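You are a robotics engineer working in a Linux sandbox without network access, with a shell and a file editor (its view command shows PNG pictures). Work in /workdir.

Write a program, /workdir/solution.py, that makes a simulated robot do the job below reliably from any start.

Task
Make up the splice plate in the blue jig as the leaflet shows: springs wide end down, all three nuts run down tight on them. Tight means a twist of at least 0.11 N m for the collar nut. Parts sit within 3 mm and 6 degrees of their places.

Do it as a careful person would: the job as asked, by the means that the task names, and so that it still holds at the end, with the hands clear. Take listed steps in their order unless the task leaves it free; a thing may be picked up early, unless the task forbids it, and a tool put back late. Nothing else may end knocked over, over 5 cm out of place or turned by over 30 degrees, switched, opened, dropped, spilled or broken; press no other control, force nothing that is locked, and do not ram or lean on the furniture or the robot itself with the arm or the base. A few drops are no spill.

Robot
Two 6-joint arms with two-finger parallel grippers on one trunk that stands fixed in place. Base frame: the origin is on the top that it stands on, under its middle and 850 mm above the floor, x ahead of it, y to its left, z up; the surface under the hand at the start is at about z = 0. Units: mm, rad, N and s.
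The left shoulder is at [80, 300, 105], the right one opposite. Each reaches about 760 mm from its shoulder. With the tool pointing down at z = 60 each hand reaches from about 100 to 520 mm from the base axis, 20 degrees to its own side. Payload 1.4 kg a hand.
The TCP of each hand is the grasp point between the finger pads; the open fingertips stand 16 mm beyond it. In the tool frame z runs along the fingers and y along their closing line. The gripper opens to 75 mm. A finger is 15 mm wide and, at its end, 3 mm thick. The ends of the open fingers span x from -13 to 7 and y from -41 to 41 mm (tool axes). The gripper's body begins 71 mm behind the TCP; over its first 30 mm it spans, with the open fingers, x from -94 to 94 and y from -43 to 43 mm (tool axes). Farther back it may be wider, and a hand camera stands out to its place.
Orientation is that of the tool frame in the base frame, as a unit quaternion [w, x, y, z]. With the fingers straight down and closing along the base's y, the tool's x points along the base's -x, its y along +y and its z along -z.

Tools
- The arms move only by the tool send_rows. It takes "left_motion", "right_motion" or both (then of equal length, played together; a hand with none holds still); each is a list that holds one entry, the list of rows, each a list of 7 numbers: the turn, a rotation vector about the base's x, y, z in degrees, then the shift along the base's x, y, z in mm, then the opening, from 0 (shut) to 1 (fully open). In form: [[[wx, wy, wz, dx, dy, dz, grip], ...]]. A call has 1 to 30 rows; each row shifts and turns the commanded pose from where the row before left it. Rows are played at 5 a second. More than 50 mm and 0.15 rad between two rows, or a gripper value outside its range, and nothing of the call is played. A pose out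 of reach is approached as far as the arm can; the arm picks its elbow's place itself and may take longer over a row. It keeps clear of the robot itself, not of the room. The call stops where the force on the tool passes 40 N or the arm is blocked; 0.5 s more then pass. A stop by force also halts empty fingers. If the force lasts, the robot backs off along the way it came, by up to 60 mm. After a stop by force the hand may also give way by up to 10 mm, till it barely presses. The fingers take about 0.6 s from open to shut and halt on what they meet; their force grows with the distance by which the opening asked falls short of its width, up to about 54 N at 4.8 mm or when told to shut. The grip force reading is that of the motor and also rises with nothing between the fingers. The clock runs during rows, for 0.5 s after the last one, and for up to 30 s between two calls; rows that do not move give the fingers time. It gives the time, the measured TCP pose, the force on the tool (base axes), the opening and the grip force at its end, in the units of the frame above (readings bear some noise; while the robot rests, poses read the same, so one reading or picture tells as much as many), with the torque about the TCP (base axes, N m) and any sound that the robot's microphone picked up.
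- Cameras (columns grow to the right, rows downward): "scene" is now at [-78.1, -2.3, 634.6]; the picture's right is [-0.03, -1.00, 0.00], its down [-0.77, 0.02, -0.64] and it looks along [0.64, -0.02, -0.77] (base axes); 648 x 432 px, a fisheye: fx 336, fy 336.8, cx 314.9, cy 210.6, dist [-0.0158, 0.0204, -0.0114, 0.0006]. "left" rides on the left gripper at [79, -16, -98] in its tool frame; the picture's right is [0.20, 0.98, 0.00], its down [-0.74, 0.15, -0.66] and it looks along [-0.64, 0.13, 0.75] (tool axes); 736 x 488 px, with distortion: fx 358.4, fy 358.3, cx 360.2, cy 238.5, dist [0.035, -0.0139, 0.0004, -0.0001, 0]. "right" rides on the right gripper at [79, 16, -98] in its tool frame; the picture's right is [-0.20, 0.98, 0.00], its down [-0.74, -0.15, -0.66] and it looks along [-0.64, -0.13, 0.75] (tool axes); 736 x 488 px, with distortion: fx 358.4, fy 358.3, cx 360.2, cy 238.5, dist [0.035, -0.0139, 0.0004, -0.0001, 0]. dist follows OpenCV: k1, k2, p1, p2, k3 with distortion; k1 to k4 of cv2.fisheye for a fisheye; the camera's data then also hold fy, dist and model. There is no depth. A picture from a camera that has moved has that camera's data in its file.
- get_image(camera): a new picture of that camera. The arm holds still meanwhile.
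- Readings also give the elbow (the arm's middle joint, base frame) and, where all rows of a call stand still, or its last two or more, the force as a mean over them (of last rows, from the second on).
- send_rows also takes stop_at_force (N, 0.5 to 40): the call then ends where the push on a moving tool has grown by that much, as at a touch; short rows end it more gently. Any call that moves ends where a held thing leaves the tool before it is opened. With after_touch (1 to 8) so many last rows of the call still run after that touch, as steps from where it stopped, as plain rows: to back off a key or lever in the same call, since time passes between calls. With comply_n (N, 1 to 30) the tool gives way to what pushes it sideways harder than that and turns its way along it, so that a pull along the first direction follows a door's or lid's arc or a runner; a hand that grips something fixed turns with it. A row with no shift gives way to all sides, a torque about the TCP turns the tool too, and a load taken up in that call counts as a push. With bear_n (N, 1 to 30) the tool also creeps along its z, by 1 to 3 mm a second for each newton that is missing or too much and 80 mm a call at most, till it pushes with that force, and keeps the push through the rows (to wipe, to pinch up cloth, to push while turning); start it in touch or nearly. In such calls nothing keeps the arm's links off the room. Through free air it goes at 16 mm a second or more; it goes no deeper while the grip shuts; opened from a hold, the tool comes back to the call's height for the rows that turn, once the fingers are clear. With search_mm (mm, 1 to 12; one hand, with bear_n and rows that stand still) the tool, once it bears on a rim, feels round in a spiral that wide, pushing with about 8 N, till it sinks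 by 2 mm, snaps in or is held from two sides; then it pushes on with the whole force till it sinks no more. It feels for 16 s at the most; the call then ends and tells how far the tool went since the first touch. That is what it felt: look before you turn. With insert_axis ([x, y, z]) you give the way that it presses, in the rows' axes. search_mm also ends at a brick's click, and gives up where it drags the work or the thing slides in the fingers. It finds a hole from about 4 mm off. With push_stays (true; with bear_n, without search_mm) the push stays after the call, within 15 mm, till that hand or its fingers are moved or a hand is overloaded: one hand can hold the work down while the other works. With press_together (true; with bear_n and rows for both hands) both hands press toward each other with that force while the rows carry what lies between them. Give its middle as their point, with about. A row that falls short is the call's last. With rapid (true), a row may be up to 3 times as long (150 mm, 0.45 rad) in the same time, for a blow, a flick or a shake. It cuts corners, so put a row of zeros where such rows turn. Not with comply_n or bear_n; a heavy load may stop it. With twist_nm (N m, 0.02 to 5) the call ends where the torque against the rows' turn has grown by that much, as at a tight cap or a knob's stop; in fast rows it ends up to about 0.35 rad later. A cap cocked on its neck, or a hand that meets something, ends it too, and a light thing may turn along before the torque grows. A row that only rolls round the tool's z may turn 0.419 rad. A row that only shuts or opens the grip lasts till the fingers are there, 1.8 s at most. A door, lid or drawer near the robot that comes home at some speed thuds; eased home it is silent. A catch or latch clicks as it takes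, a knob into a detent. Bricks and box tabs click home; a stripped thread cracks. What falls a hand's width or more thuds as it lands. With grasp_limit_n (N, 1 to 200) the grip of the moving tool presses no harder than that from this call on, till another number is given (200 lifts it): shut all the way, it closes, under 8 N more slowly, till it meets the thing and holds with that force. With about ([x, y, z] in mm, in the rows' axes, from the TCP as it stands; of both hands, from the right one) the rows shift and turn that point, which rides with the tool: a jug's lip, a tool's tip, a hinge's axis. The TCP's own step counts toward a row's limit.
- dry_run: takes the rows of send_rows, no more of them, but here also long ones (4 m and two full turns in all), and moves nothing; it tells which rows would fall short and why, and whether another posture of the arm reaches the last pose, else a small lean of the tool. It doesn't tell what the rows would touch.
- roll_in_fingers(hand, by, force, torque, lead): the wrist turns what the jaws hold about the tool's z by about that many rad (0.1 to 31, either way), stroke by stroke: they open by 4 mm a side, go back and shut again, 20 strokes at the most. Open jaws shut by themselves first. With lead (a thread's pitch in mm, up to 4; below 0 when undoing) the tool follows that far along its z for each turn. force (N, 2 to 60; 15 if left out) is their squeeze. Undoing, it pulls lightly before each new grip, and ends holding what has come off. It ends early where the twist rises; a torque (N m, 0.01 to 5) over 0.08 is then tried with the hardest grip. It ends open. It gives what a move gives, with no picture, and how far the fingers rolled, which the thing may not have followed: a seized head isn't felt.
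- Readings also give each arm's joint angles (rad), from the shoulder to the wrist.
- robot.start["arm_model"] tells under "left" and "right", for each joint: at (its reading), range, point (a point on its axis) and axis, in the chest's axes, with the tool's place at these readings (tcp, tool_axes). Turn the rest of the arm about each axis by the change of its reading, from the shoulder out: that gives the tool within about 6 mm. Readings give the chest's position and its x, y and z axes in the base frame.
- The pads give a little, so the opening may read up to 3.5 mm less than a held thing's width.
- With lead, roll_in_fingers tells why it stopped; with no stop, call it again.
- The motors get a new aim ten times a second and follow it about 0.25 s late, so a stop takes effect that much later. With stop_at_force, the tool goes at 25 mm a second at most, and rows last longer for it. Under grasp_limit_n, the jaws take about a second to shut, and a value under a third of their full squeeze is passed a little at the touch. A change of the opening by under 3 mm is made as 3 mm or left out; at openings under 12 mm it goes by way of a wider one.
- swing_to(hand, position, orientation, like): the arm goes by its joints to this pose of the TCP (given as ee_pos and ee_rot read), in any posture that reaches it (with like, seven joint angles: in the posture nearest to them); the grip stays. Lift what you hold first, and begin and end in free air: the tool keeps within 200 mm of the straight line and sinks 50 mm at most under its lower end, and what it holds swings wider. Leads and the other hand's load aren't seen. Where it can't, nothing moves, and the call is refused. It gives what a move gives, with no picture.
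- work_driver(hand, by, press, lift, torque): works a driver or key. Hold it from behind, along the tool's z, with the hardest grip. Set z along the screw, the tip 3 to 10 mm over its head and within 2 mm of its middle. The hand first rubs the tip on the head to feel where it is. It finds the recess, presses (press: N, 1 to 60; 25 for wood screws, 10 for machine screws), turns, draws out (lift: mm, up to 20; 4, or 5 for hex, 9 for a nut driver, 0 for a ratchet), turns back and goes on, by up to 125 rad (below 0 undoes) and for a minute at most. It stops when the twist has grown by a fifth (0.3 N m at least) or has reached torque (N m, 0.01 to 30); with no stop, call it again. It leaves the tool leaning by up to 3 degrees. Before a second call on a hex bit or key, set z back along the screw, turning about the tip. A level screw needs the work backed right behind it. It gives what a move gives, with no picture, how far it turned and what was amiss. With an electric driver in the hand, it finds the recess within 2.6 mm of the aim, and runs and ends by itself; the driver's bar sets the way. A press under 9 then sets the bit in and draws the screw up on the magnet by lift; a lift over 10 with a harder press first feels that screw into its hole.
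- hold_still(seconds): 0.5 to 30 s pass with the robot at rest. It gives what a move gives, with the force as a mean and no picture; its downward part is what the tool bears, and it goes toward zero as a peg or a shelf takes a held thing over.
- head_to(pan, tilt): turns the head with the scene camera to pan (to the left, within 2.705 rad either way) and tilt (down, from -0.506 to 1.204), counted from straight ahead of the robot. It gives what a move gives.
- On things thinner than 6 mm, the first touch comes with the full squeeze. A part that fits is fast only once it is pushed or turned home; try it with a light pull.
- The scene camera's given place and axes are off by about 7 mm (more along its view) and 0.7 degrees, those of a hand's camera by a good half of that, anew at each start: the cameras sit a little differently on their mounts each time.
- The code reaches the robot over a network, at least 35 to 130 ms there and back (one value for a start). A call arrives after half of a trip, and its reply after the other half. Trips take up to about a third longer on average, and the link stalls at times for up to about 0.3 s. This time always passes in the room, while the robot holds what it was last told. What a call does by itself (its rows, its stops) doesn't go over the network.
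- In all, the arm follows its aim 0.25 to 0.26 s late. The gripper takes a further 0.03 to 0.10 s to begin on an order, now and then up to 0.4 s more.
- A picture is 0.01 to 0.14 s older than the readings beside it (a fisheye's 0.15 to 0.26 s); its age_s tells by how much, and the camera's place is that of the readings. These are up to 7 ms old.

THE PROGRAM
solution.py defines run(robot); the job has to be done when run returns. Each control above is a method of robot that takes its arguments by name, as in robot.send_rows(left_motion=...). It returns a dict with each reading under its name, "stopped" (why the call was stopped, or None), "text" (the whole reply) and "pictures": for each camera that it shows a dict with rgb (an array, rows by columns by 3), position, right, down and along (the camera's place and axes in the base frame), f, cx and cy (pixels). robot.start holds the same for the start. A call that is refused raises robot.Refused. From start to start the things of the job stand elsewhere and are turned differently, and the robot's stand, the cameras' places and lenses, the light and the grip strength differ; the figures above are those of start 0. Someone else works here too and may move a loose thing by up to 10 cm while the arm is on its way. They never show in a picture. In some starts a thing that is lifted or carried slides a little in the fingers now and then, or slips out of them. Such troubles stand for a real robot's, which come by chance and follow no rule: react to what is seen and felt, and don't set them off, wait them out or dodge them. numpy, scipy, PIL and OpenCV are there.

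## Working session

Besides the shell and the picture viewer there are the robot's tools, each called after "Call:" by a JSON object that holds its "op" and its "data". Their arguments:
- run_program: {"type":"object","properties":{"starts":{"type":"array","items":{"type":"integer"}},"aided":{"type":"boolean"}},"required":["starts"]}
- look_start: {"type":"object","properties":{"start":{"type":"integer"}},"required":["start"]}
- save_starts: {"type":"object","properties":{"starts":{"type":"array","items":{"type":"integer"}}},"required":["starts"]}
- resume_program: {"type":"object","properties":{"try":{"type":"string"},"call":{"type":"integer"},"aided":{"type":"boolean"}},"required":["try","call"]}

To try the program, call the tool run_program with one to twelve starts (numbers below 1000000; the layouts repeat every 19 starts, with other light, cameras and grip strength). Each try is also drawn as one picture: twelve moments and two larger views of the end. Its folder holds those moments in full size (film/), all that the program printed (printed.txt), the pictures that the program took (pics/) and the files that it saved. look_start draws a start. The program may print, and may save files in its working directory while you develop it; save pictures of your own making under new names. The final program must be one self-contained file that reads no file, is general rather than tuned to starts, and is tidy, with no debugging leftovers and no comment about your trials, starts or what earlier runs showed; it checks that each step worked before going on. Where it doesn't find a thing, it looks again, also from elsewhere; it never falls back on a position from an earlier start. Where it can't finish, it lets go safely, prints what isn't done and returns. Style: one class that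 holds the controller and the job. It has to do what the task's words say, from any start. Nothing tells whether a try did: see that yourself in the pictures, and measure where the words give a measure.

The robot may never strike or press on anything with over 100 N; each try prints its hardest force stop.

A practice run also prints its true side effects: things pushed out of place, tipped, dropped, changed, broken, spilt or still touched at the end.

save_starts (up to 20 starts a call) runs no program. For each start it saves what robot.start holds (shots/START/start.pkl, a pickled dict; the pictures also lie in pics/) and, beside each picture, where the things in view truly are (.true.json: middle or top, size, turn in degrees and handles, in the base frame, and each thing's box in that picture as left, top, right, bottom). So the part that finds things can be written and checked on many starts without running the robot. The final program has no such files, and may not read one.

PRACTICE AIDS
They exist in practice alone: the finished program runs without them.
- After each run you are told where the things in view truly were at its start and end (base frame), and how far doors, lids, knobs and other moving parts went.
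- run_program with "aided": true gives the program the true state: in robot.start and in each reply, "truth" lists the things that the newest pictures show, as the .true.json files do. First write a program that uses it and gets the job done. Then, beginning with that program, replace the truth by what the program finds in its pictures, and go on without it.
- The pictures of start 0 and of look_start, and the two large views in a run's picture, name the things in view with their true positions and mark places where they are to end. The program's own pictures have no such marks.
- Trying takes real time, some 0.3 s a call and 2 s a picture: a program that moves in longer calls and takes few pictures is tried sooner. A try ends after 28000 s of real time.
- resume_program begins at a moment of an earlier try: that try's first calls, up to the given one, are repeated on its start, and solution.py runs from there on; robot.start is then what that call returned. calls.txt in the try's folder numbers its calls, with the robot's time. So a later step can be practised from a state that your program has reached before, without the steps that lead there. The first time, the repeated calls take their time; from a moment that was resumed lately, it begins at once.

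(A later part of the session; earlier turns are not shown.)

```bash
cd /workdir/src; cat 30_vision.py 35_recognise.py 40_arm.py
```

```text
# --------------------------------------------------------------------------------------- vision

EDGE_WEIGHT, SIZE_DOUBT = 0.5, 0.013
# The weights of a match for a part that does not stand upright.
FALLEN, PROPPED = 0.95, 0.92


def make_view(picture, pose):
    """A picture with its camera's pose and the maps that outlines are matched against."""
    rgb = np.asarray(picture['rgb'], np.float32)
    log = np.log(cv2.GaussianBlur(rgb, (0, 0), 0.7) + 25)
    gx, gy = cv2.Sobel(log, -1, 1, 0, scale=1 / 8), cv2.Sobel(log, -1, 0, 1, scale=1 / 8)
    energy = (gx * gx + gy * gy).sum(2)
    floor = max(0.02, 3 * np.sqrt(np.median(energy)))
    grain = np.dstack([(gx * gx - gy * gy).sum(2), 2 * (gx * gy).sum(2)]) / (energy + floor ** 2)[..., None]
    return SimpleNamespace(
        pose=pose, log=log, floor=floor, grain=grain, soft_grain=cv2.GaussianBlur(grain, (0, 0), 1.0),
        focal=np.array([picture['f'], picture.get('fy', picture['f'])]),
        centre=np.array([picture['cx'], picture['cy']]),
        dist=np.array(picture.get('dist', np.zeros(5)), float),
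        fisheye=picture.get('model') == 'fisheye', clear=np.ones(log.shape[:2], np.uint8))


def camera_pose(picture):
    axes = np.array([picture['right'], picture['down'], picture['along']], float).T
    return pose_of(picture['position'], Rotation.from_matrix(axes).as_matrix())


def project(view, points):
    """The pixels of points; those far outside the field of view land outside the picture."""
    local = apply(inverse(view.pose), points)
    x, y = (local[..., i] / np.maximum(local[..., 2], 1.0) for i in (0, 1))
    r2 = x * x + y * y
    if view.fisheye:
        radius = np.sqrt(r2) + 1e-9
        angle = np.arctan(radius)
        gain = angle * np.polyval(np.r_[view.dist[3::-1], 1], angle ** 2) / radius
        return np.stack([x * gain, y * gain], -1) * view.focal + view.centre
    k1, k2, p1, p2, k3 = view.dist
    x, y, r2 = np.clip(x, -5, 5), np.clip(y, -5, 5), np.minimum(r2, 2.5)
    gain = 1 + r2 * (k1 + r2 * (k2 + r2 * k3))
    return np.stack([x * gain + 2 * p1 * x * y + p2 * (r2 + 2 * x * x),
                     y * gain + p1 * (r2 + 2 * y * y) + 2 * p2 * x * y], -1) * view.focal + view.centre


def back_project(view, pixel, height):
    """The point at this height that a hand camera sees at a pixel."""
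    matrix = np.array([[view.focal[0], 0, view.centre[0]], [0, view.focal[1], view.centre[1]], EZ])
    ideal = cv2.undistortPoints(np.array([[pixel]], float), matrix, view.dist).ravel()
    ray = view.pose[:3, :3] @ np.r_[ideal, 1]
    return view.pose[:3, 3] + ray * (height - view.pose[2, 3]) / min(ray[2], -1e-3)


def sample(image, pixels):
    """The image's values at a two-dimensional array of pixels; zero outside the image."""
    return cv2.remap(image, pixels.astype(np.float32), None, cv2.INTER_LINEAR)


def in_sight(view, pixels):
    column, row = np.round(pixels).astype(int).T
    height, width = view.clear.shape
    inside = (column > 3) & (column < width - 4) & (row > 3) & (row < height - 4)
    inside[inside] = view.clear[row[inside], column[inside]] > 0
    return inside


def blueness(view):
    return np.clip((view.log[..., 2] - np.maximum(view.log[..., 0], view.log[..., 1]) - 0.08) / 0.25, 0, 1)


def greenness(view):
    red, green, blue = np.moveaxis(view.log, -1, 0)
    return np.clip(np.minimum(green - red - 0.05, green - blue + 0.03) / 0.12, 0, 1)


def steeliness(view):
    warmth = np.clip((view.log[..., 0] - view.log[..., 2] - 0.25) / 0.2, 0, 1)
    return (1 - np.max([greenness(view), blueness(view), warmth], 0)) * view.clear


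def trace(view, edges):
    """The edge points in sight, with their pixels and the edges' normals in the picture."""
    pixels = project(view, edges[:, :3])
    seen = in_sight(view, pixels)
    edges, pixels = edges[seen], pixels[seen]
    along = unit(project(view, edges[:, :3] + 0.5 * edges[:, 3:]) - pixels)
    return edges, pixels, np.c_[-along[:, 1], along[:, 0]]


def grain_match(grain, pixels, normals):
    """For each row of pixels, how well the picture's edges run across the normals (-1 to 1)."""
    values = sample(grain, pixels)
    return values[..., 0] * (normals[:, 0] ** 2 - normals[:, 1] ** 2) + values[..., 1] * 2 * normals.prod(1)


def support(view, edges):
    """How well the edges in sight match the picture: in the mean, and in their worst direction."""
    shown, pixels, normals = trace(view, edges)
    if len(shown) < 8:
        return 0.0, 0.0
    match = grain_match(view.grain, pixels[None], normals)[0]
    weights = (circle(1, 0, 16)[:8, :2] @ normals.T) ** 4
    return np.array([match.mean(), (weights @ match / (weights.sum(1) + 1)).min()]) * min(1, 0.3 + len(shown) / len(edges))


def find_edges(view, edges, reach, shade=None):
    """Seeks the picture's edge across each edge point, within reach pixels.

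    With a shade map the edge must be a step of that map, down toward the right of its direction.
    Returns the points, the distances to the edges found and their gradients by the points' places.
    """
    edges, pixels, normals = trace(view, edges)
    if len(edges) == 0:
        return np.zeros((0, 3)), np.zeros(0), np.zeros((0, 3))
    points = edges[:, :3]
    gradient = np.stack([((project(view, points + 0.2 * axis) - pixels) * normals).sum(1) / 0.2
                         for axis in np.eye(3)], -1)
    offsets = np.arange(-reach - 1.0, reach + 1.1, 0.5 if reach < 6 else 1.0)
    across = pixels[:, None] + offsets[:, None] * normals[:, None]
    image = view.log if shade is None else shade[..., None]
    ahead, aside = 0.8 * normals[:, None], normals[:, None, ::-1] * [1.1, -1.1]
    rise = sum(sample(image, across + k * aside + ahead) - sample(image, across + k * aside - ahead)
               for k in (-1, 0, 1)) / 4.8
    if shade is None:
        strength, least = np.linalg.norm(rise, axis=2), view.floor
    else:
        strength, least = -np.sign((np.cross(edges[:, 3:], EZ) * gradient).sum(1))[:, None] * rise, 0.08
    before, peak, after = strength[:, :-2], strength[:, 1:-1], strength[:, 2:]
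    merit = (np.minimum(peak, 3 * least) * ((peak > before) & (peak >= after) & (peak > least))
             * np.exp(-0.5 * (offsets[1:-1] / (0.7 * reach)) ** 2))
    rows = np.flatnonzero(merit.max(1) > 0)
    best = merit[rows].argmax(1)
    a, b, c = before[rows, best], peak[rows, best], after[rows, best]
    distance = offsets[best + 1] + 0.5 * (offsets[1] - offsets[0]) * (a - c) / (a - 2 * b + c)
    return points[rows], distance, gradient[rows]


def solve_step(found, origin, stiffness, offset, scale):
    """The robust step about origin that brings points onto their edges, and its information.

    The prior has this stiffness (inverse covariance) and lies at minus offset.
    """
    points, distance, gradient = (np.concatenate(column) for column in zip(*found))
    jacobian = np.c_[gradient, np.radians(np.cross(points - origin, gradient))]
    step = np.zeros(6)
    for _ in range(5):
        weight = EDGE_WEIGHT / max(scale, 1) ** 2 / (1 + ((distance - jacobian @ step) / scale) ** 2) ** 2
        information = jacobian.T * weight @ jacobian
        step = np.linalg.solve(information + stiffness, jacobian.T * weight @ distance - stiffness @ offset)
    return step, information


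def fit_pose(views, edges_of, pose, prior, stiffness, reaches=(4, 3, 2, 2)):
    """Refines a pose so that edges_of(view, pose) lies on the pictures' edges."""
    for reach in reaches:
        found = [find_edges(view, edges_of(view, pose), reach) for view in views]
        step, _ = solve_step(found, pose[:3, 3], stiffness, step_between(prior, pose), reach / 2.5)
        pose = nudged(pose, step)
    return pose


def spread(*sigmas, axes=np.eye(3)):
    """The stiffness of a prior with these standard deviations of shift and turn along the axes."""
    frame = np.kron(np.eye(2), axes)
    return frame @ np.diag(1 / np.square(sigmas)) @ frame.T


def best_shifts(view, edges, shifts, grain, count=1):
    """The shifts of a set of edges that match the picture best, each with its match."""
    shown, pixels, normals = trace(view, edges)
    if len(shown) < max(8, 0.3 * len(edges)):
        return []
    middle = shown[:, :3].mean(0)
    flow = np.stack([project(view, shown[:, :3] + axis) - pixels for axis in np.eye(3)])
    far = project(view, middle + shifts) - project(view, middle)
    near = shifts @ (project(view, middle + np.eye(3)) - project(view, middle))
    moved = pixels + np.tensordot(shifts, flow, 1) + (far - near)[:, None]
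    match = grain_match(grain, moved, normals).mean(1)
    best = []
    for _ in range(count):
        index = match.argmax()
        best.append((match[index], shifts[index]))
        match[np.linalg.norm(shifts - shifts[index], axis=1) < 3] = -1
    return best


def shift_grid(radius, step, axes=(EX, EY)):
    line = np.arange(-radius, radius + 1e-6, step) if radius else np.zeros(1)
    grid = np.stack(np.meshgrid(*[line] * len(axes)), -1).reshape(-1, len(axes))
    return grid[np.linalg.norm(grid, axis=1) <= radius + step / 2] @ np.array(axes)


def part_edges(view, kind, pose, screen=None):
    """The edges of a part at this pose that the view's camera can see."""
    eye = apply(inverse(pose), view.pose[:3, 3])
    edges = kind.edges(eye)
    if kind is not SPRING:
        edges = unhidden(edges, eye, kind.solid, 45)
    edges = placed(pose, edges)
    return edges if screen is None else unhidden(edges, view.pose[:3, 3], screen, 70)


def mean_over(image, region):
    return cv2.filter2D(image, -1, region / region.sum())


def plan_search(view, shades, corners, height, yaws, match_of):
    """The best match and the pose of a flat pattern in maps of a picture, laid out as seen from above."""
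    cell = 3.0
    xs, ys = (np.arange(low, high, cell) for low, high in zip(*corners))
    pixels = project(view, np.stack(np.meshgrid(xs, ys, [height], indexing='ij'), -1)[:, :, 0])
    maps, line = [sample(shade, pixels) for shade in shades], np.arange(-55, 56) * cell
    patch = np.stack(np.meshgrid(line, line, [0], indexing='ij'), -1)[:, :, 0]
    best = (0.0, np.eye(4))
    for yaw in yaws:
        match = match_of(patch @ turn(EZ, yaw), *maps)
        row, column = np.unravel_index(match.argmax(), match.shape)
        if match[row, column] > best[0]:
            best = (match[row, column], pose_of((xs[row], ys[column], 0), turn(EZ, yaw)))
    return best


def jig_in(view):
    """How well a picture from afar shows the jig (1 at best), and its frame within the robot's."""
    def match_of(points, blue, green):
        outside = box(points, 36, 135, -99, 99)
        frames = np.min([box(points, 20, 30, -99, 99, y=y) for y in POCKETS], 0) < 0
        ring = (outside > 3) & (outside < 18)
        return ((mean_over(blue, (outside < 0) & ~frames) - mean_over(blue, ring) - mean_over(blue, frames) / 2)
                * np.sqrt(np.clip(mean_over(green, ring), 0, 1)))

    return plan_search(view, (blueness(view), greenness(view)), ((0, -900), (800, 900)), JIG_TOP - 4,
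                       range(-45, 46, 3), match_of)


def plate_in(view, height):
    """How well a picture shows a long steel slab at this height, and its pose."""
    def match_of(points, steel):
        outside = box(points, 125, 24, -99, 99)
        return mean_over(steel, outside < 0) - mean_over(steel, (outside > 3) & (outside < 15))

    match, pose = plan_search(view, [steeliness(view)], ((-200, -560), (290, 560)), height + PLATE.height,
                              range(0, 180, 3), match_of)
    return match, shifted(pose, EZ * height)


def busy_spots(view):
    """Points about the board where the picture has strong edges in all directions, the busiest first."""
    strong = np.clip((np.linalg.norm(view.grain, axis=2) - 0.45) / 0.3, 0, 1) * view.clear
    grain = view.grain * strong[..., None]
    busy = (cv2.GaussianBlur(np.linalg.norm(grain, axis=2), (0, 0), 11)
            - np.linalg.norm(cv2.GaussianBlur(grain, (0, 0), 11), axis=2))
    peaks = np.argwhere((busy > 0.1) & (busy == cv2.dilate(busy, np.ones((31, 31)))))
    spots = [back_project(view, peak[::-1], 20.0) for peak in sorted(peaks, key=lambda peak: -busy[tuple(peak)])]
    eye = view.pose[:3, 3]
    return [spot for spot in spots if np.linalg.norm(spot - eye) < 350 and about_board(spot) < 0
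            and spot[0] < BOARD_X[1] and leaflet_solid(np.linspace(spot, eye, 20)).min() > 0]


def well_seen(view, points):
    """Which of these points a picture shows from near by and with room round them."""
    eye = view.pose[:3, 3]
    framed = np.all([in_sight(view, project(view, points + shift)) for shift in [*shift_grid(25, 25), EZ * 45]], 0)
    unscreened = leaflet_solid(np.linspace(points, eye, 20)).min(0) > 0
    return framed & unscreened & (np.linalg.norm(points - eye, axis=1) < 300)


def hull_mask(view, things):
    """The part of a picture that these things take up."""
    mask = np.zeros_like(view.clear)
    for thing in things:
        cv2.fillConvexPoly(mask, cv2.convexHull(project(view, points_on(thing)).round().astype(np.int32)), 1)
    return mask


def hushed(view, edges, things):
    """A view in which these known edges and things count for nothing."""
    edges, _, normals = trace(view, edges)
    ends = [project(view, edges[:, :3] + along * edges[:, 3:]).round().astype(int).tolist() for along in (-2, 2)]
    explained = cv2.dilate(hull_mask(view, things), np.ones((7, 7), np.uint8)).astype(np.float32)
    sectors = np.round(np.arctan2(normals[:, 1], normals[:, 0]) * 8 / np.pi) % 8
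    for sector in np.unique(sectors):
        band = np.zeros_like(view.clear)
        for index in np.flatnonzero(sectors == sector):
            cv2.line(band, ends[0][index], ends[1][index], 1, 6)
        alike = unit(view.grain) @ [np.cos(sector * np.pi / 4), np.sin(sector * np.pi / 4)]
        explained = np.maximum(explained, band * np.clip((alike - 0.4) / 0.4, 0, 1))
    grain = (view.grain * (1 - explained[..., None])).astype(np.float32)
    return SimpleNamespace(**{**vars(view), 'grain': grain, 'soft_grain': cv2.GaussianBlur(grain, (0, 0), 1.0)})


def resting(view, kind, rotation, spot, height):
    """The pose of a part that lies at this height, with its middle where the camera sees the spot."""
    pose = pose_of((0, 0, 0), rotation)
    pose[2, 3] = height - lowest(kind, pose)
    centre, ray = middle(kind, pose), spot - view.pose[:3, 3]
    return shifted(pose, spot + ray * (centre[2] - spot[2]) / ray[2] - centre)


def refined(view, kind, pose, sigmas, screen=None, axes=np.eye(3)):
    """A part fitted to the picture from a near pose, with how well it matches (1 at best)."""
    centre = pose_of(EZ * kind.height / 2)

    def edges_of(_view, centred):
        return part_edges(view, kind, centred @ inverse(centre), screen)

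    prior, stiffness = pose @ centre, spread(*sigmas, axes=axes)
    pose = fit_pose([view], edges_of, prior, prior, stiffness)
    match = np.mean(support(view, edges_of(view, pose)))
    # A picture tells the distance only by the size, which blur falsifies: lean on the prior for it.
    ray = pose[:3, 3] - view.pose[:3, 3]
    pull = stiffness[:3, :3] @ ray
    pose = shifted(pose, ray * (pull @ (prior - pose)[:3, 3]) / (pull @ ray + 1 / SIZE_DOUBT ** 2))
    return SimpleNamespace(kind=kind, pose=pose @ inverse(centre), match=match, failures=0)


def matches(view, kind, poses, shifts, screen=None):
    """Each pose at the one of these shifts that suits the picture best, the best first."""
    found = [(match, shifted(pose, shift)) for pose in poses
             for match, shift in best_shifts(view, part_edges(view, kind, pose, screen), shifts, view.soft_grain)]
    return [pose for _, pose in sorted(found, key=lambda item: -item[0])]


def best_of(things):
    return max(things, key=lambda thing: thing.match, default=NOTHING)


def best_fit(view, kind, poses, shifts, sigmas, screen=None, axes=np.eye(3)):
    """The best fit of a part near one of these poses, shifted by one of these shifts."""
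    return best_of(refined(view, kind, pose, sigmas, screen, axes)
                   for pose in matches(view, kind, poses, shifts, screen)[:3])


def shown_share(view, thing, screen):
    """How much of a thing's outline is in the picture, and hidden neither by the hand nor by a screen."""
    shown = trace(view, part_edges(view, thing.kind, thing.pose, screen))[0]
    return len(shown) / len(part_edges(view, thing.kind, thing.pose))


def is_bare_board(view, thing):
    """Whether the picture shows mostly the green board where a thing should be."""
    return cv2.mean(greenness(view), hull_mask(view, [thing]))[0] > 0.62


def can_rest(kind, pose, height, ground):
    """Whether the ground has this height under a part, and leaves room for it."""
    foot = np.r_[middle(kind, pose)[:2], height - 1]
    return ((ground(foot + shift_grid(6, 6)) < 0).any() and (ground(foot + shift_grid(9, 9) + EZ * 3) > 0).any()
            and ground(apply(pose, skin(kind.edges))).min() > -6.5)


def fits_on(view, kind, roughs, heights, ground, weight):
    """A part fitted from rough poses, set on each of the heights where it can rest; its match is weighted."""
    for rough, height in product(roughs, heights):
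        pose = resting(view, kind, rough[:3, :3], middle(kind, rough), height)
        if can_rest(kind, pose, height, ground):
            tilt = 0.5 if lean_of(pose) % 180 == 0 else 8 if weight == PROPPED else 3
            thing = refined(view, kind, pose, (3, 3, tilt / 4 + 0.7, tilt, tilt, 15))
            thing.pose = resting(view, kind, thing.pose[:3, :3], middle(kind, thing.pose), height)
            thing.match, thing.weight, thing.rough, thing.height = thing.match * weight, weight, rough, height
            points = points_on(thing)
            propped = ground(points[points[:, 2] > height + 6]).min(initial=99) < 5.5
            if ground(points).min() > -6.5 and (propped or weight != PROPPED):
                yield thing


def polished(view, thing, ground):
    """A fitted part after a finer search round it."""
    kind, owns = thing.kind, (0, 90, 180, 270) if thing.kind is SPRING else (0, 30) if thing.kind is NUT else [0]
    poses = [resting(view, kind, turn(EZ, yaw) @ thing.rough[:3, :3] @ turn(EZ, own), middle(kind, thing.pose),
                     thing.height) for yaw, own in product((-30, -15, -6, 0, 6, 15, 30), owns)]
    roughs = matches(view, kind, poses, shift_grid(6, 0.8))[:3]
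    return best_of([thing, *fits_on(view, kind, roughs, [thing.height], ground, thing.weight)])


def recognise(view, spot, kinds, ground, reach=20):
    """The part of one of these kinds that lies at a spot in the picture, in whatever way."""
    around = spot * [1, 1, 0] + shift_grid(36, 9)
    uneven = any(np.ptp(np.sign(ground(around + EZ * (height + 2)))) for height in GROUND_HEIGHTS)
    families = ([(kind, kind.attitudes[0], 1.0) for kind in kinds]
                + [(kind, family, FALLEN) for kind in kinds for family in kind.attitudes[1:]]
                + [(kind, family, PROPPED) for kind in kinds for family in kind.propped if uneven])
    found = []
    for kind, rotations, weight in families:
        if weight == 1 or best_of(found).match < 0.72:
            poses = [resting(view, kind, rotation, spot, BOARD_TOP) for rotation in rotations]
            roughs = matches(view, kind, poses, shift_grid(reach + kind.height / 2.5, 1.5))[:2]
            found.append(best_of(fits_on(view, kind, roughs, GROUND_HEIGHTS, ground, weight)))
    least = max(0.2, best_of(found).match - 0.2)
    found = sorted((thing for thing in found if thing.match > least), key=lambda thing: -thing.match)[:5]
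    found = [polished(view, thing, ground) for thing in found if not is_bare_board(view, thing)]
    # Of fits that match about as well, the one that accounts for more of the picture's edges is right.
    strong = np.clip((np.linalg.norm(view.grain, axis=2) - 0.45) / 0.3, 0, 1) * view.clear
    covered = [strong[hull_mask(view, [thing]) > 0].sum() + 1 for thing in found]
    merits = [thing.match + 0.3 * cover / max(covered) for thing, cover in zip(found, covered)]
    return found[np.argmax(merits)] if found else NOTHING


def find_plate(view):
    """The plate where it lies level in a picture."""
    found = []
    for height in (BATTEN_TOP, STRIP_TOP, BOARD_TOP, FRAME_TOP):
        match, pose = plate_in(view, height)
        if match > 0.35:
            poses = [nudged(pose, np.r_[0, 0, 0, 0, 0, yaw]) for yaw in (-3, 0, 3)]
            plate = best_fit(view, PLATE, poses, shift_grid(13, 1), (3, 3, 1, 0.7, 0.7, 15))
            if plate.kind and abs(fixtures_solid(apply(plate.pose, PLATE_UNDERSIDE)).min()) < 3:
                found.append(plate)
    return best_of(found)
# ------------------------------------------------------------------------------------------ arm
# Joint angles: azimuth, shoulder, elbow bend, wrist pitch, wrist yaw, roll.

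SHOULDER_OUT, SHOULDER_UP, UPPER_ARM, FOREARM, WRIST_LINK = 20.0, 105.0, 264.05, 252.2, 74.0
ELBOW_KINK = np.radians(13.77)
WRIST_IN_TOOL = np.array([-43.0, 0.0, -167.0])
JOINT_LOW = np.radians([-140, -85, 14, -86, -86, -116])
JOINT_HIGH = np.radians([140, 115, 158, 86.5, 86, 116])
DOWN = np.diag([-1.0, 1.0, -1.0])
STILL = np.zeros(6)
TUCKED = np.radians([-19, 95, 78, 0])
TRAVEL_HEIGHT, APPROACH = 100.0, 55.0
STRIDE, PRESS, MOST_LAG, TOUCH = 2.5, 4.0, 6.0, 6.0
SURVEY = ((-40, 130), (-20, 310), (100, 440), (190, 340), (50, 0),
          (-40, -130), (-20, -330), (100, -250), (110, -430), (200, -340))
LOOKOUTS = np.array([(x, y, 20.0) for x, y in (*SURVEY, *product(range(-110, 280, 40), range(-480, 481, 40)))])
LOOKOUTS = LOOKOUTS[leaflet_solid(LOOKOUTS) > 10]
SWINGS, HEADINGS = (0, 55, -55), range(0, 360, 30)


def arm_points(base, joints):
    """The elbow, the wrist's pitch joint and the wrist's centre."""
    azimuth, shoulder, bend, pitch = joints[:4]
    slopes = shoulder + np.array([0, bend, bend + ELBOW_KINK + pitch])
    lengths = np.array([UPPER_ARM, FOREARM, WRIST_LINK])
    out = SHOULDER_OUT + np.cumsum(lengths * np.sin(slopes))
    return np.c_[base[0] + out * np.cos(azimuth), base[1] + out * np.sin(azimuth),
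                 SHOULDER_UP + np.cumsum(lengths * np.cos(slopes))]


def spin(axis, angle):
    cos, sin, (i, j) = np.cos(angle), np.sin(angle), ((axis + 1) % 3, (axis + 2) % 3)
    matrix = np.eye(3)
    matrix[i, i], matrix[i, j], matrix[j, i], matrix[j, j] = cos, -sin, sin, cos
    return matrix


def tool_pose(base, joints):
    rotation = (spin(2, joints[0]) @ spin(1, joints[1:4].sum() + ELBOW_KINK)
                @ spin(0, joints[4]) @ spin(2, joints[5]))
    return pose_of(arm_points(base, joints)[2] - rotation @ WRIST_IN_TOOL, rotation)


def joints_for(base, pose):
    """The joint angles for a tool pose; beyond reach the elbow comes out straight."""
    wrist = apply(pose, WRIST_IN_TOOL) - [base[0], base[1], SHOULDER_UP]
    azimuth = np.arctan2(wrist[1], wrist[0])
    local = spin(2, -azimuth) @ pose[:3, :3]
    slope = np.arctan2(local[0, 2], local[2, 2]) % (2 * np.pi)
    out = np.hypot(*wrist[:2]) - SHOULDER_OUT - WRIST_LINK * np.sin(slope)
    up = wrist[2] - WRIST_LINK * np.cos(slope)
    bend = np.arccos(np.clip((out ** 2 + up ** 2 - UPPER_ARM ** 2 - FOREARM ** 2) / (2 * UPPER_ARM * FOREARM), -1, 1))
    shoulder = np.arctan2(out, up) - np.arctan2(FOREARM * np.sin(bend), UPPER_ARM + FOREARM * np.cos(bend))
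    return np.array([azimuth, shoulder, bend, slope - shoulder - bend - ELBOW_KINK,
                     np.arcsin(np.clip(-local[1, 2], -1, 1)), np.arctan2(local[1, 0], local[1, 1])])


def pointing(yaw, lean=0.0, sway=0.0):
    """The tool's rotation: fingers down, leaning away from the camera and swayed along their closing line."""
    return spin(2, np.radians(yaw)) @ DOWN @ spin(1, -np.radians(lean)) @ spin(0, np.radians(sway))


def joint_errors(joints, errors):
    """How far the true joint angles are from those read: six offsets, and four joints' sag."""
    slopes = np.cumsum(joints[1:4]) + [0, 0, ELBOW_KINK]
    lever = np.sin(slopes)
    sag = [0, lever[0] + 0.7 * lever[1] - 1, lever[1] - 1 + 0.4 * lever[2], lever[2], np.sin(joints[4]), 0]
    return np.radians(errors[:6] + np.r_[0, errors[6:10], 0] * sag)


ERROR_SIGMAS = np.r_[1.2, 2.0, 2.5, 2.5, 2.0, 3.0, 0.8, 0.8, 0.8, 0.8, 1.5, 1.5, 1.5]
```

```bash
cd /workdir/src; cat 50_job.py 55_motion.py 60_plan.py
```

```text
# ------------------------------------------------------------------------------------------ job

class SpliceJob:
    """Drives both arms through the leaflet's steps, checking each with the hand cameras."""

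    def __init__(self, robot):
        self.robot = robot
        self.troubles = (RuntimeError, ValueError, cv2.error, robot.Refused)
        self.reading = robot.start
        self.stand = np.eye(4)
        self.state = np.zeros(3 + 2 * len(ERROR_SIGMAS))
        self.covariance = np.diag(np.r_[12.0, 12.0, 2.0, ERROR_SIGMAS, ERROR_SIGMAS] ** 2)
        self.arms = []
        for index, side in enumerate(('left', 'right')):
            first = 3 + index * len(ERROR_SIGMAS)
            arm = SimpleNamespace(side=side, base=np.array(robot.start['arm_model'][side]['point'][0][:2]),
                                  errors=slice(first, first + len(ERROR_SIGMAS)), trim=np.eye(4), grip=1.0,
                                  calibrated=False, held=None, parked=False, last_view=pose_of(EZ * 999))
            arm.mount = inverse(self.read_pose(arm)) @ camera_pose(robot.start['pictures'][side])
            self.arms.append(arm)
        self.loose, self.fitted, self.lost_at, self.vacated = [], [], None, []
        self.unseen, self.tried, self.touch_ups = dict.fromkeys(SWINGS, LOOKOUTS), [], 0

    # ------------------------------------------------------------------ readings and calibration

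    def read_pose(self, arm):
        w, x, y, z = self.reading[f'{arm.side}_ee_rot']
        return pose_of(self.reading[f'{arm.side}_ee_pos'], Rotation.from_quat([x, y, z, w]).as_matrix())

    def opening(self, arm):
        return self.reading[f'{arm.side}_width']

    def footing(self, state):
        """The robot's base frame within the jig's frame."""
        return pose_of((*state[:2], 0), spin(2, np.radians(state[2]))) @ self.stand

    def modelled(self, arm, joints, state):
        errors = state[arm.errors]
        true = tool_pose(arm.base, joints + joint_errors(joints, errors))
        return self.footing(state) @ true @ pose_of(errors[10:])

    def tool(self, arm):
        """Where the tool truly is."""
        return arm.trim @ self.modelled(arm, joints_for(arm.base, self.read_pose(arm)), self.state)

    def joints_at(self, arm, pose):
        """The joint readings at which the tool truly has this pose."""
        errors = self.state[arm.errors]
        true = joints_for(arm.base, inverse(arm.trim @ self.footing(self.state)) @ pose @ pose_of(-errors[10:]))
        return true - joint_errors(true - joint_errors(true, errors), errors)

    def look(self, arm):
        """Takes a picture with the hand's camera and corrects the arm's model by what is fixed in it."""
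        picture = self.robot.get_image(camera=arm.side)['pictures'][arm.side]
        arm.trim = np.eye(4)
        view = make_view(picture, arm.mount)
        self.mask_gripper(view, self.opening(arm))
        view.arm = arm
        self.register(view)
        arm.last_view = view.tool
        return view

    @staticmethod
    def mask_gripper(view, opening):
        """Marks what the gripper hides in a view whose pose is still that in the tool frame."""
        rail = [(x, y, z) for x in (10, -95) for y in (-opening / 2 - 26, opening / 2 + 26) for z in (-57, -68)]
        solids = [finger_corners(opening, side)[:, i:i + 2].reshape(-1, 3)
                  for side in (-1, 1) for i in range(len(FINGER_Z) - 1)]
        for corners in solids + [rail]:
            cv2.fillConvexPoly(view.clear, cv2.convexHull(project(view, corners).round().astype(np.int32)), 0)
        view.clear = cv2.erode(view.clear, np.ones((9, 9), np.uint8))

    def calibrate_mount(self, arm, pictures):
        """Finds how the camera sits on the hand from pictures of the open fingers; tells whether it did."""
        edges = finger_edges(self.opening(arm))
        views = [make_view(picture, arm.mount) for picture in pictures]
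        grain = cv2.GaussianBlur(np.mean([view.grain for view in views], 0), (0, 0), 1.2)
        right, down, along = arm.mount[:3, :3].T
        found = [(match, shift + depth * along) for depth in np.arange(-32, 32.1, 2) for match, shift in best_shifts(
            views[0], placed(pose_of(depth * along), edges), shift_grid(15, 0.5, (right, down)), grain)]
        fingers = pose_of(max(found, key=lambda best: best[0])[1])
        fingers = fit_pose(views, lambda view, pose: placed(pose, edges), fingers, fingers,
                           spread(5, 5, 5, 0.3, 0.3, 0.3), (4, 3, 2, 2, 2))
        if min(max(support(view, half)[0] for view in views) for half in np.split(placed(fingers, edges), 2)) < 0.55:
            return False
        arm.mount = inverse(fingers) @ arm.mount
        return True

    def register(self, view):
        """Sets the view's pose by the jig and the board in it: one Kalman update of the arm's model."""
        arm = view.arm
        joints = joints_for(arm.base, self.read_pose(arm))
        expected = self.modelled(arm, joints, self.state)
        slopes = np.zeros((6, len(self.state)))
        for index in [0, 1, 2, *range(arm.errors.start, arm.errors.stop)]:
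            changed = self.modelled(arm, joints, self.state + 0.01 * np.eye(len(self.state))[index])
            slopes[:, index] = step_between(expected, changed) / 0.01
        doubt = slopes @ self.covariance @ slopes.T + np.diag(np.square([1.0, 1.0, 1.0, 0.3, 0.3, 0.3]))
        stiffness = np.linalg.inv(doubt)
        view.pose = expected @ arm.mount
        eye, solid = view.pose[:3, 3], self.screen(arm, expected)
        board = unhidden(board_edges(), eye, solid, 300)
        border, fine = unhidden(blue_edges(eye), eye, solid, 60), unhidden(jig_edges(eye), eye, solid, 60)
        blue, green = blueness(view), greenness(view)
        widest = np.clip(4 * np.sqrt(np.trace(doubt[:3, :3])), 20, 60)
        tool = expected
        for reach in [*np.geomspace(widest, 5, 2 + int(widest / 10)), 3, 2, 2]:
            sets = (((border, blue), (board, green)) if reach > 4 else ((fine, None), (board, None)))
            found = [find_edges(view, edges, reach, shade) for edges, shade in sets]
            found = [(points, distance, -gradient) for points, distance, gradient in found]
            step, information = solve_step(found, tool[:3, 3], stiffness, step_between(expected, tool), reach / 2.5)
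            tool = nudged(tool, step)
            view.pose = tool @ arm.mount
        view.anchored = support(view, fine)[0] > 0.4
        if arm.calibrated or view.anchored:
            gain = self.covariance @ slopes.T
            self.state = self.state + gain @ stiffness @ step_between(expected, tool)
            self.covariance -= gain @ information @ np.linalg.inv(np.eye(6) + doubt @ information) @ gain.T
            arm.trim = tool @ inverse(self.modelled(arm, joints, self.state))
        view.tool = self.tool(arm)
        view.pose = view.tool @ arm.mount
        view.opening = self.opening(arm)

    def screen(self, arm, tool, but=None):
        """The solid of all that is known to hide things from a hand's camera."""
        things = [(thing.kind, thing.pose) for thing in self.fitted if thing is not but]
        if arm.held and arm.held is not but:
            things.append((arm.held.kind, tool @ arm.held.pose))

        def solid(points):
            return np.min([jig_solid(points), leaflet_solid(points) - 4]
                          + [kind.solid(apply(inverse(pose), points)) - 1 for kind, pose in things], 0)
        return solid

    # ------------------------------------------------------------------------------------ motion

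    def play(self, arm, steps, **options):
        """Plays steps of the tool in the base frame; tells whether they all ran before a twist ended them."""
        rows = [[*map(float, step[3:]), *map(float, step[:3]), float(arm.grip)] for step in steps]
        for first in range(0, len(rows), 30):
            self.reading = self.robot.send_rows(**{f'{arm.side}_motion': [rows[first:first + 30]]}, **options)
            stopped = self.reading['stopped']
            if arm.held and (self.opening(arm) < arm.held.width - 6 or 'left the tool' in (stopped or '')):
                name, arm.held, self.lost_at = arm.held.kind.name, None, self.tool(arm)[:3, 3]
                raise RuntimeError(f'the {name} slipped out of the fingers')
            if stopped and 'twist_nm' in options and ('twist' in stopped or 'torque' in stopped):
                return False
            if stopped:
                raise RuntimeError(f'the {arm.side} arm was stopped: {stopped}')
        return True

    def step_to(self, arm, pose):
        return step_between(self.read_pose(arm), tool_pose(arm.base, self.joints_at(arm, pose)))

    def glide(self, arm, pose, pace=20.0, rest=0):
        """Moves the tool straight to a pose, by pace mm a row."""
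        step = self.step_to(arm, pose)
        count = int(max(np.linalg.norm(step[:3]) / pace, np.linalg.norm(step[3:]) / min(pace / 2, 8))) + 1
        self.play(arm, [step / count] * count + [STILL] * rest)

    def settle(self, arm, pose, within=0.7, tries=5):
        """Works off what friction and sag leave between the tool and a pose."""
        for _ in range(tries):
            step = self.step_to(arm, pose)
            miss = max(np.linalg.norm(step[:3] * [1, 1, 0.6]), 1.5 * np.linalg.norm(step[3:]))
            if miss < within:
                break
            if miss > 8:
                self.glide(arm, pose, 8, rest=1)
            else:
                self.play(arm, [step * max(0.55, 1 - 1 / miss), STILL])

    def sweep(self, arm, *poses):
        """Moves through poses with all joints turning evenly."""
        joints, path = joints_for(arm.base, self.read_pose(arm)), []
        for pose in poses:
            goal = self.joints_at(arm, pose)
            path += [tool_pose(arm.base, joints + share * (goal - joints)) for share in np.linspace(0, 1, 61)]
            joints = goal
        steps, last = [], path[0]
        for pose in path:
            step = step_between(last, pose)
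            if np.linalg.norm(step[:3]) > 25 or np.linalg.norm(step[3:]) > 4.5 or pose is path[-1]:
                steps.append(step)
                last = pose
        self.play(arm, steps + [STILL])

    def set_opening(self, arm, width, **options):
        arm.grip = np.clip(width / FULL_OPENING, 0, 1)
        self.play(arm, [STILL] * 3, **options)

    def push(self, arm, way):
        """The force with which the tool presses along a way."""
        return -way @ self.footing(self.state)[:3, :3] @ self.reading[f'{arm.side}_wrist_force']

    def advance(self, arm, goal, way=-EZ, gate=None, free=0.0, press=False):
        """Feels the tool along a way to a pose, and tells how many mm short of it it was stopped.

        The line is held until the gate, that many mm before the goal; from there the parts guide it.
        The strides are longer while more than free mm are left. The push is let off unless it is to press.
        """
        lag, waits, least, heading = 0.0, 0, np.inf, np.r_[way @ self.footing(self.state)[:3, :3], 0, 0, 0]
        left = (goal[:3, 3] - self.tool(arm)[:3, 3]) @ way
        while left > 0.6:
            aside = 0.55 * self.step_to(arm, shifted(goal, -left * way))
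            ahead = max(min(STRIDE, 0.85 * left), min(8.0, 0.7 * (left - free)) if free else 0)
            if gate is not None and left - ahead < gate:
                if left > gate - 0.7 and np.linalg.norm(aside[:3]) > 0.35 and waits < 4:
                    ahead, waits = max(0.0, left - gate - 0.5), waits + 1
                elif left < gate - 3:
                    aside *= 0.3
            self.play(arm, [aside + ahead * heading])
            now = (goal[:3, 3] - self.tool(arm)[:3, 3]) @ way
            lag, left, least = max(0.0, lag + ahead - (left - now)), now, min(least + 0.5, self.push(arm, way))
            if lag > MOST_LAG or (self.push(arm, way) > least + TOUCH and lag > 1):
                if not press:
                    self.play(arm, [-0.8 * lag * heading])
                break
        return left

    def roll(self, arm, start, degrees, pace, sink=0.0, **options):
        """Turns the tool from a pose about the upright through its TCP; tells whether it got all the way."""
        path = [tool_pose(arm.base, self.joints_at(arm, nudged(start, share * np.r_[0, 0, -sink, 0, 0, degrees])))
                for share in np.linspace(0, 1, 2 + int(abs(degrees) / pace))]
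        return self.play(arm, [step_between(*pair) for pair in zip(path, path[1:])] + [STILL], **options)

    # ---------------------------------------------------------------------------------- planning

    def fixed_room(self, points):
        """How near points come to the leaflet, the jig, the wooden rests, the bench's clutter or the robot."""
        robot = [tube(points - self.base_of(arm), 52, -99, 0, 170) for arm in self.arms]
        return np.min([leaflet_solid(points) - 7, jig_solid(points) - 0.5, rests_solid(points) - 1,
                       clutter_solid(points), *robot])

    def parts_about(self, but):
        """Points on all the parts but one."""
        return np.vstack([EZ * -999] + [points_on(thing) for thing in without(self.loose + self.fitted, but)])

    def ground(self, points):
        """The solid of all that a part may lie on or against."""
        plates = [box(apply(inverse(thing.pose), points), 125, 24, -99, PLATE.height)
                  for thing in self.loose + self.fitted if thing.kind is PLATE]
        feet = [box(points - self.base_of(arm), 42, 105, -99, 99) for arm in self.arms]
        return np.min([fixtures_solid(points), leaflet_solid(points), clutter_solid(points), *plates, *feet], 0)

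    def room(self, poses, opening, load=None, but=None):
        """The room that a hand and its load have at these poses, and their height over the board or bench."""
        cloud = np.array([apply(pose, self.outline(opening, load)) for pose in poses])
        spare, parts = self.fixed_room(cloud), self.parts_about(but)
        for pose in poses:
            near = apply(inverse(pose), parts[np.linalg.norm(parts - pose[:3, 3], axis=1) < 190])
            spare = min(spare, hand_solid(near, opening).min(initial=99) - 1.5)
            if load:
                spare = min(spare, load.kind.solid(apply(inverse(load.pose), near)).min(initial=99))
        return spare, board_solid(cloud).min()

    def strain(self, arm, pose):
        """How awkward a pose is for the arm's joints; infinite beyond their limits."""
        joints = self.joints_at(arm, pose)
        slack = np.degrees(np.minimum(joints - JOINT_LOW, JOINT_HIGH - joints))
        if slack.min() < 0:
            return np.inf
        links = apply(self.footing(self.state), arm_points(arm.base, joints))
        if leaflet_solid(np.vstack([np.linspace(*links[:2], 6), links[2]])).min() < 48:
            return np.inf
        return np.clip(np.array([5, 5, 25, 4, 5, 12]) - slack, 0, None) @ [1, 1, 0.6, 1.5, 1, 0.5]

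    def eased(self, arm, pose):
        """The pose, leant outward about the fingertips and drawn in, as far as the arm's joints demand."""
        for _ in range(12):
            joints = self.joints_at(arm, pose)
            outward, aside, _ = (self.footing(self.state)[:3, :3] @ spin(2, joints[0])).T
            excess = np.degrees(joints[3] - JOINT_HIGH[3]) + 1
            if excess > 0.1:
                pose = backed(nudged(backed(pose, -FINGER_TIP), np.r_[0, 0, 0, -excess * aside]), FINGER_TIP)
            elif joints[2] < JOINT_LOW[2] + 0.03:
                pose = shifted(pose, -5 * outward)
            else:
                break
        return pose

    @staticmethod
    def outline(opening, load):
        """Points on a hand and on its load, in the tool frame."""
        return np.vstack([hand_points(round(opening))] + ([points_on(load)] if load else []))

    def free_way(self, arm, poses):
        """The least room on the way through these poses when the joints turn evenly."""
        joints = [self.joints_at(arm, pose) for pose in poses]
        way = [arm.trim @ self.modelled(arm, angles, self.state) for start, end in zip(joints, joints[1:])
               for angles in np.linspace(start, end, 3 + int(np.abs(end - start).max() / 0.05))[1:-1]]
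        return min(self.room(way, max(self.opening(arm), arm.grip * FULL_OPENING), arm.held))

    def lifted(self, arm, pose):
        """The pose raised till the hand and its load pass over all that stands on the board."""
        bottom = apply(pose, self.outline(self.opening(arm), arm.held))[:, 2].min()
        return self.eased(arm, shifted(pose, EZ * max(0.0, TRAVEL_HEIGHT - bottom)))

    def tucked(self, arm, pose):
        """A pose near the arm's own base, in the same direction and with the same roll."""
        joints = self.joints_at(arm, pose)
        return self.modelled(arm, np.r_[joints[0], TUCKED, joints[5]], self.state)

    def route(self, arm, goal):
        """Takes the hand to a pose in free air, round the leaflet if need be."""
        def ways_out(pose):
            high = self.lifted(arm, pose)
            back = shifted(high, EX * min(0.0, max(-130.0, 10 - high[0, 3])))
            return [[], [high], [high, back], [high, back, self.tucked(arm, back)], [high, self.tucked(arm, high)]]

        if gap(self.tool(arm), goal) > 80:
            arm.trim = np.eye(4)
        start, goal, best = self.tool(arm), self.eased(arm, goal), (-np.inf, None)
        needed = min(self.room([start, goal], self.opening(arm), arm.held))
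        needed = min(12.0, needed - 0.2 * abs(needed))
        for way in sorted((out + back[::-1] for out, back in product(ways_out(start), ways_out(goal))), key=len):
            if best[0] < needed and all(self.strain(arm, pose) < np.inf for pose in way):
                best = max(best, (self.free_way(arm, [start, *way, goal]), way), key=lambda found: found[0])
        if best[0] < min(0.0, needed) - 3:
            raise RuntimeError(f'there is no free way for the {arm.side} arm')
        self.sweep(arm, *best[1], goal)

    def park(self, arm):
        if not arm.parked:
            self.route(arm, self.modelled(arm, np.r_[np.sign(arm.base[1]) * 0.7, TUCKED, 0], self.state))
            arm.parked = True

    def travel(self, arm, goal):
        """Takes the hand to a pose in free air, with the other one out of its way."""
        self.park(*without(self.arms, arm))
        arm.parked = False
        self.route(arm, goal)

    def vantage(self, arm, point, distance, swing=0.0):
        """The cost and the pose of the best view of a point, turned by about swing from straight on."""
        aim = apply(arm.mount, distance * unit(np.array([0, -0.33, 1])))
        ahead = bearing(point - apply(self.footing(self.state), [*arm.base, 0]))
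        best = (np.inf, None)
        for cost, yaw, lean in sorted((abs(yaw - swing) / 10 + abs(lean) / 3, yaw, lean)
                                      for yaw in range(-90, 91, 15) for lean in range(-20, 51, 10)):
            if cost >= best[0]:
                break
            rotation = pointing(ahead + yaw, lean)
            pose = pose_of(point - rotation @ aim, rotation)
            cost += self.strain(arm, pose)
            sight = np.linspace(point, apply(pose, arm.mount[:3, 3]), 20)
            if cost < best[0] and leaflet_solid(sight).min() > 5:
                if apply(pose, hand_points(FULL_OPENING))[:, 2].min() > 75 and self.room([pose], FULL_OPENING)[0] > 12:
                    best = (cost, pose)
        return best

    # ------------------------------------------------------------------------------ getting ready

    def find_jig(self):
        """Draws both hands back and finds the jig with the head's camera."""
        for arm in self.arms:
            pose = self.read_pose(arm)
            joints = joints_for(arm.base, pose)
            self.glide(arm, shifted(pose, EX * min(0.0, 240 - pose[0, 3])), 30)
            self.sweep(arm, tool_pose(arm.base, np.r_[np.sign(arm.base[1]) * 0.7, TUCKED, joints[5]]))
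            arm.parked = True
        best = (0.0, None)
        for pan in (0.2, 0.8, -0.5):
            self.reading = self.robot.head_to(pan=pan, tilt=0.9)
            self.reading = self.robot.hold_still(seconds=0.5)
            picture = self.robot.get_image(camera='scene')['pictures']['scene']
            best = max(best, jig_in(make_view(picture, camera_pose(picture))), key=lambda found: found[0])
            if best[0] > 0.45:
                break
        if best[0] < 0.15:
            raise RuntimeError('the jig was not found')
        self.stand = inverse(best[1])

    def calibrate(self, arm):
        """Learns how the camera sits on the hand and how far the joints' readings are off."""
        pictures, mounted, good = [self.robot.start['pictures'][arm.side]], False, 0
        near = np.clip(self.base_of(arm)[1], -80, 80)
        for y, distance, swing in ((near / 2, 270, 0), (near, 230, 55), (near, 230, -55), (0, 240, 0), (near, 300, 25)):
            _, pose = self.vantage(arm, np.array([0, y, JIG_TOP]), distance, swing)
            if pose is not None and good < 3:
                if not mounted:
                    pictures.append(self.robot.get_image(camera=arm.side)['pictures'][arm.side])
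                    mounted = self.calibrate_mount(arm, pictures)
                self.travel(arm, pose)
                good += self.look(arm).anchored
                arm.calibrated = mounted and good > 0

    # ------------------------------------------------------------------------------ finding parts

    def missing(self, least_match):
        """The kinds of which not all parts are set in, or known with this match and likely to be real."""
        known = self.fitted + [thing for thing in self.loose if thing.match > least_match and promising(thing)]
        return [kind for kind in STEPS if sum(thing.kind is kind for thing in known) < kind.count]

    def note(self, thing):
        """Keeps a thing that was seen, unless something that is better known has its place."""
        if thing.match > FAINT and not any(clash(thing, other) for other in self.fitted):
            rivals = [other for other in self.loose if clash(thing, other)]
            if thing.match > best_of(rivals).match:
                denials = sum(np.linalg.norm(middle(thing.kind, thing.pose) - point) < 21 for point in self.vacated)
                thing.failures = max([denials] + [other.failures for other in rivals])
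                self.loose = [other for other in self.loose if not clash(thing, other)] + [thing]

    def quiet(self, view, but=None):
        """The view without the fixtures and without the parts that are surely known, but for one."""
        things = self.fitted + [thing for thing in without(self.loose, but) if thing.match > SURE]
        plates = [placed(thing.pose, plate_edges(EZ)) for thing in things if thing.kind is PLATE]
        return hushed(view, np.vstack([fixture_edges(), *plates]),
                      [thing for thing in things if thing.kind is not PLATE])

    def scan(self, view):
        """Notes the loose parts that a picture shows."""
        if PLATE in self.missing(0.7):
            self.note(find_plate(view))
        kinds, tried = without(self.missing(np.inf), PLATE), [EZ * 999]
        for _ in range(14):
            rest = self.quiet(view)
            spots = [spot for spot in busy_spots(rest) if np.linalg.norm(spot - tried, axis=1).min() > 18]
            if not spots:
                break
            tried.append(spots[0])
            thing = recognise(rest, spots[0], kinds, self.ground)
            shown = in_sight(view, project(view, points_on(thing))).mean() if thing.kind else 0
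            if shown > (0.7 if thing.match > SURE else 0.93):
                self.note(thing)

    def inspect_point(self, point, distance, swing=0.0):
        """A picture of a point from the hand that sees it best, or None."""
        views = [(*self.vantage(arm, point, distance, swing), arm) for arm in self.working()]
        _, pose, arm = min(views, key=lambda view: view[0] + 3 * view[2].parked)
        if pose is None:
            return None
        arm.grip = 1.0
        self.travel(arm, pose)
        return self.look(arm)

    def search(self, kinds, least_match, swings=SWINGS, near=None):
        """Looks over the board, or only near a point, until all of these kinds are known with this match."""
        for swing in swings:
            while len(self.unseen[swing]) and any(kind in kinds for kind in self.missing(least_match)):
                point, rest = self.unseen[swing][0], self.unseen[swing][1:]
                if near is not None and np.linalg.norm((point - near)[:2]) > 110:
                    break
                view = self.inspect_point(point, 270, swing)
                self.unseen[swing] = rest[~well_seen(view, rest)] if view else rest
                if view:
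                    self.scan(view)
```

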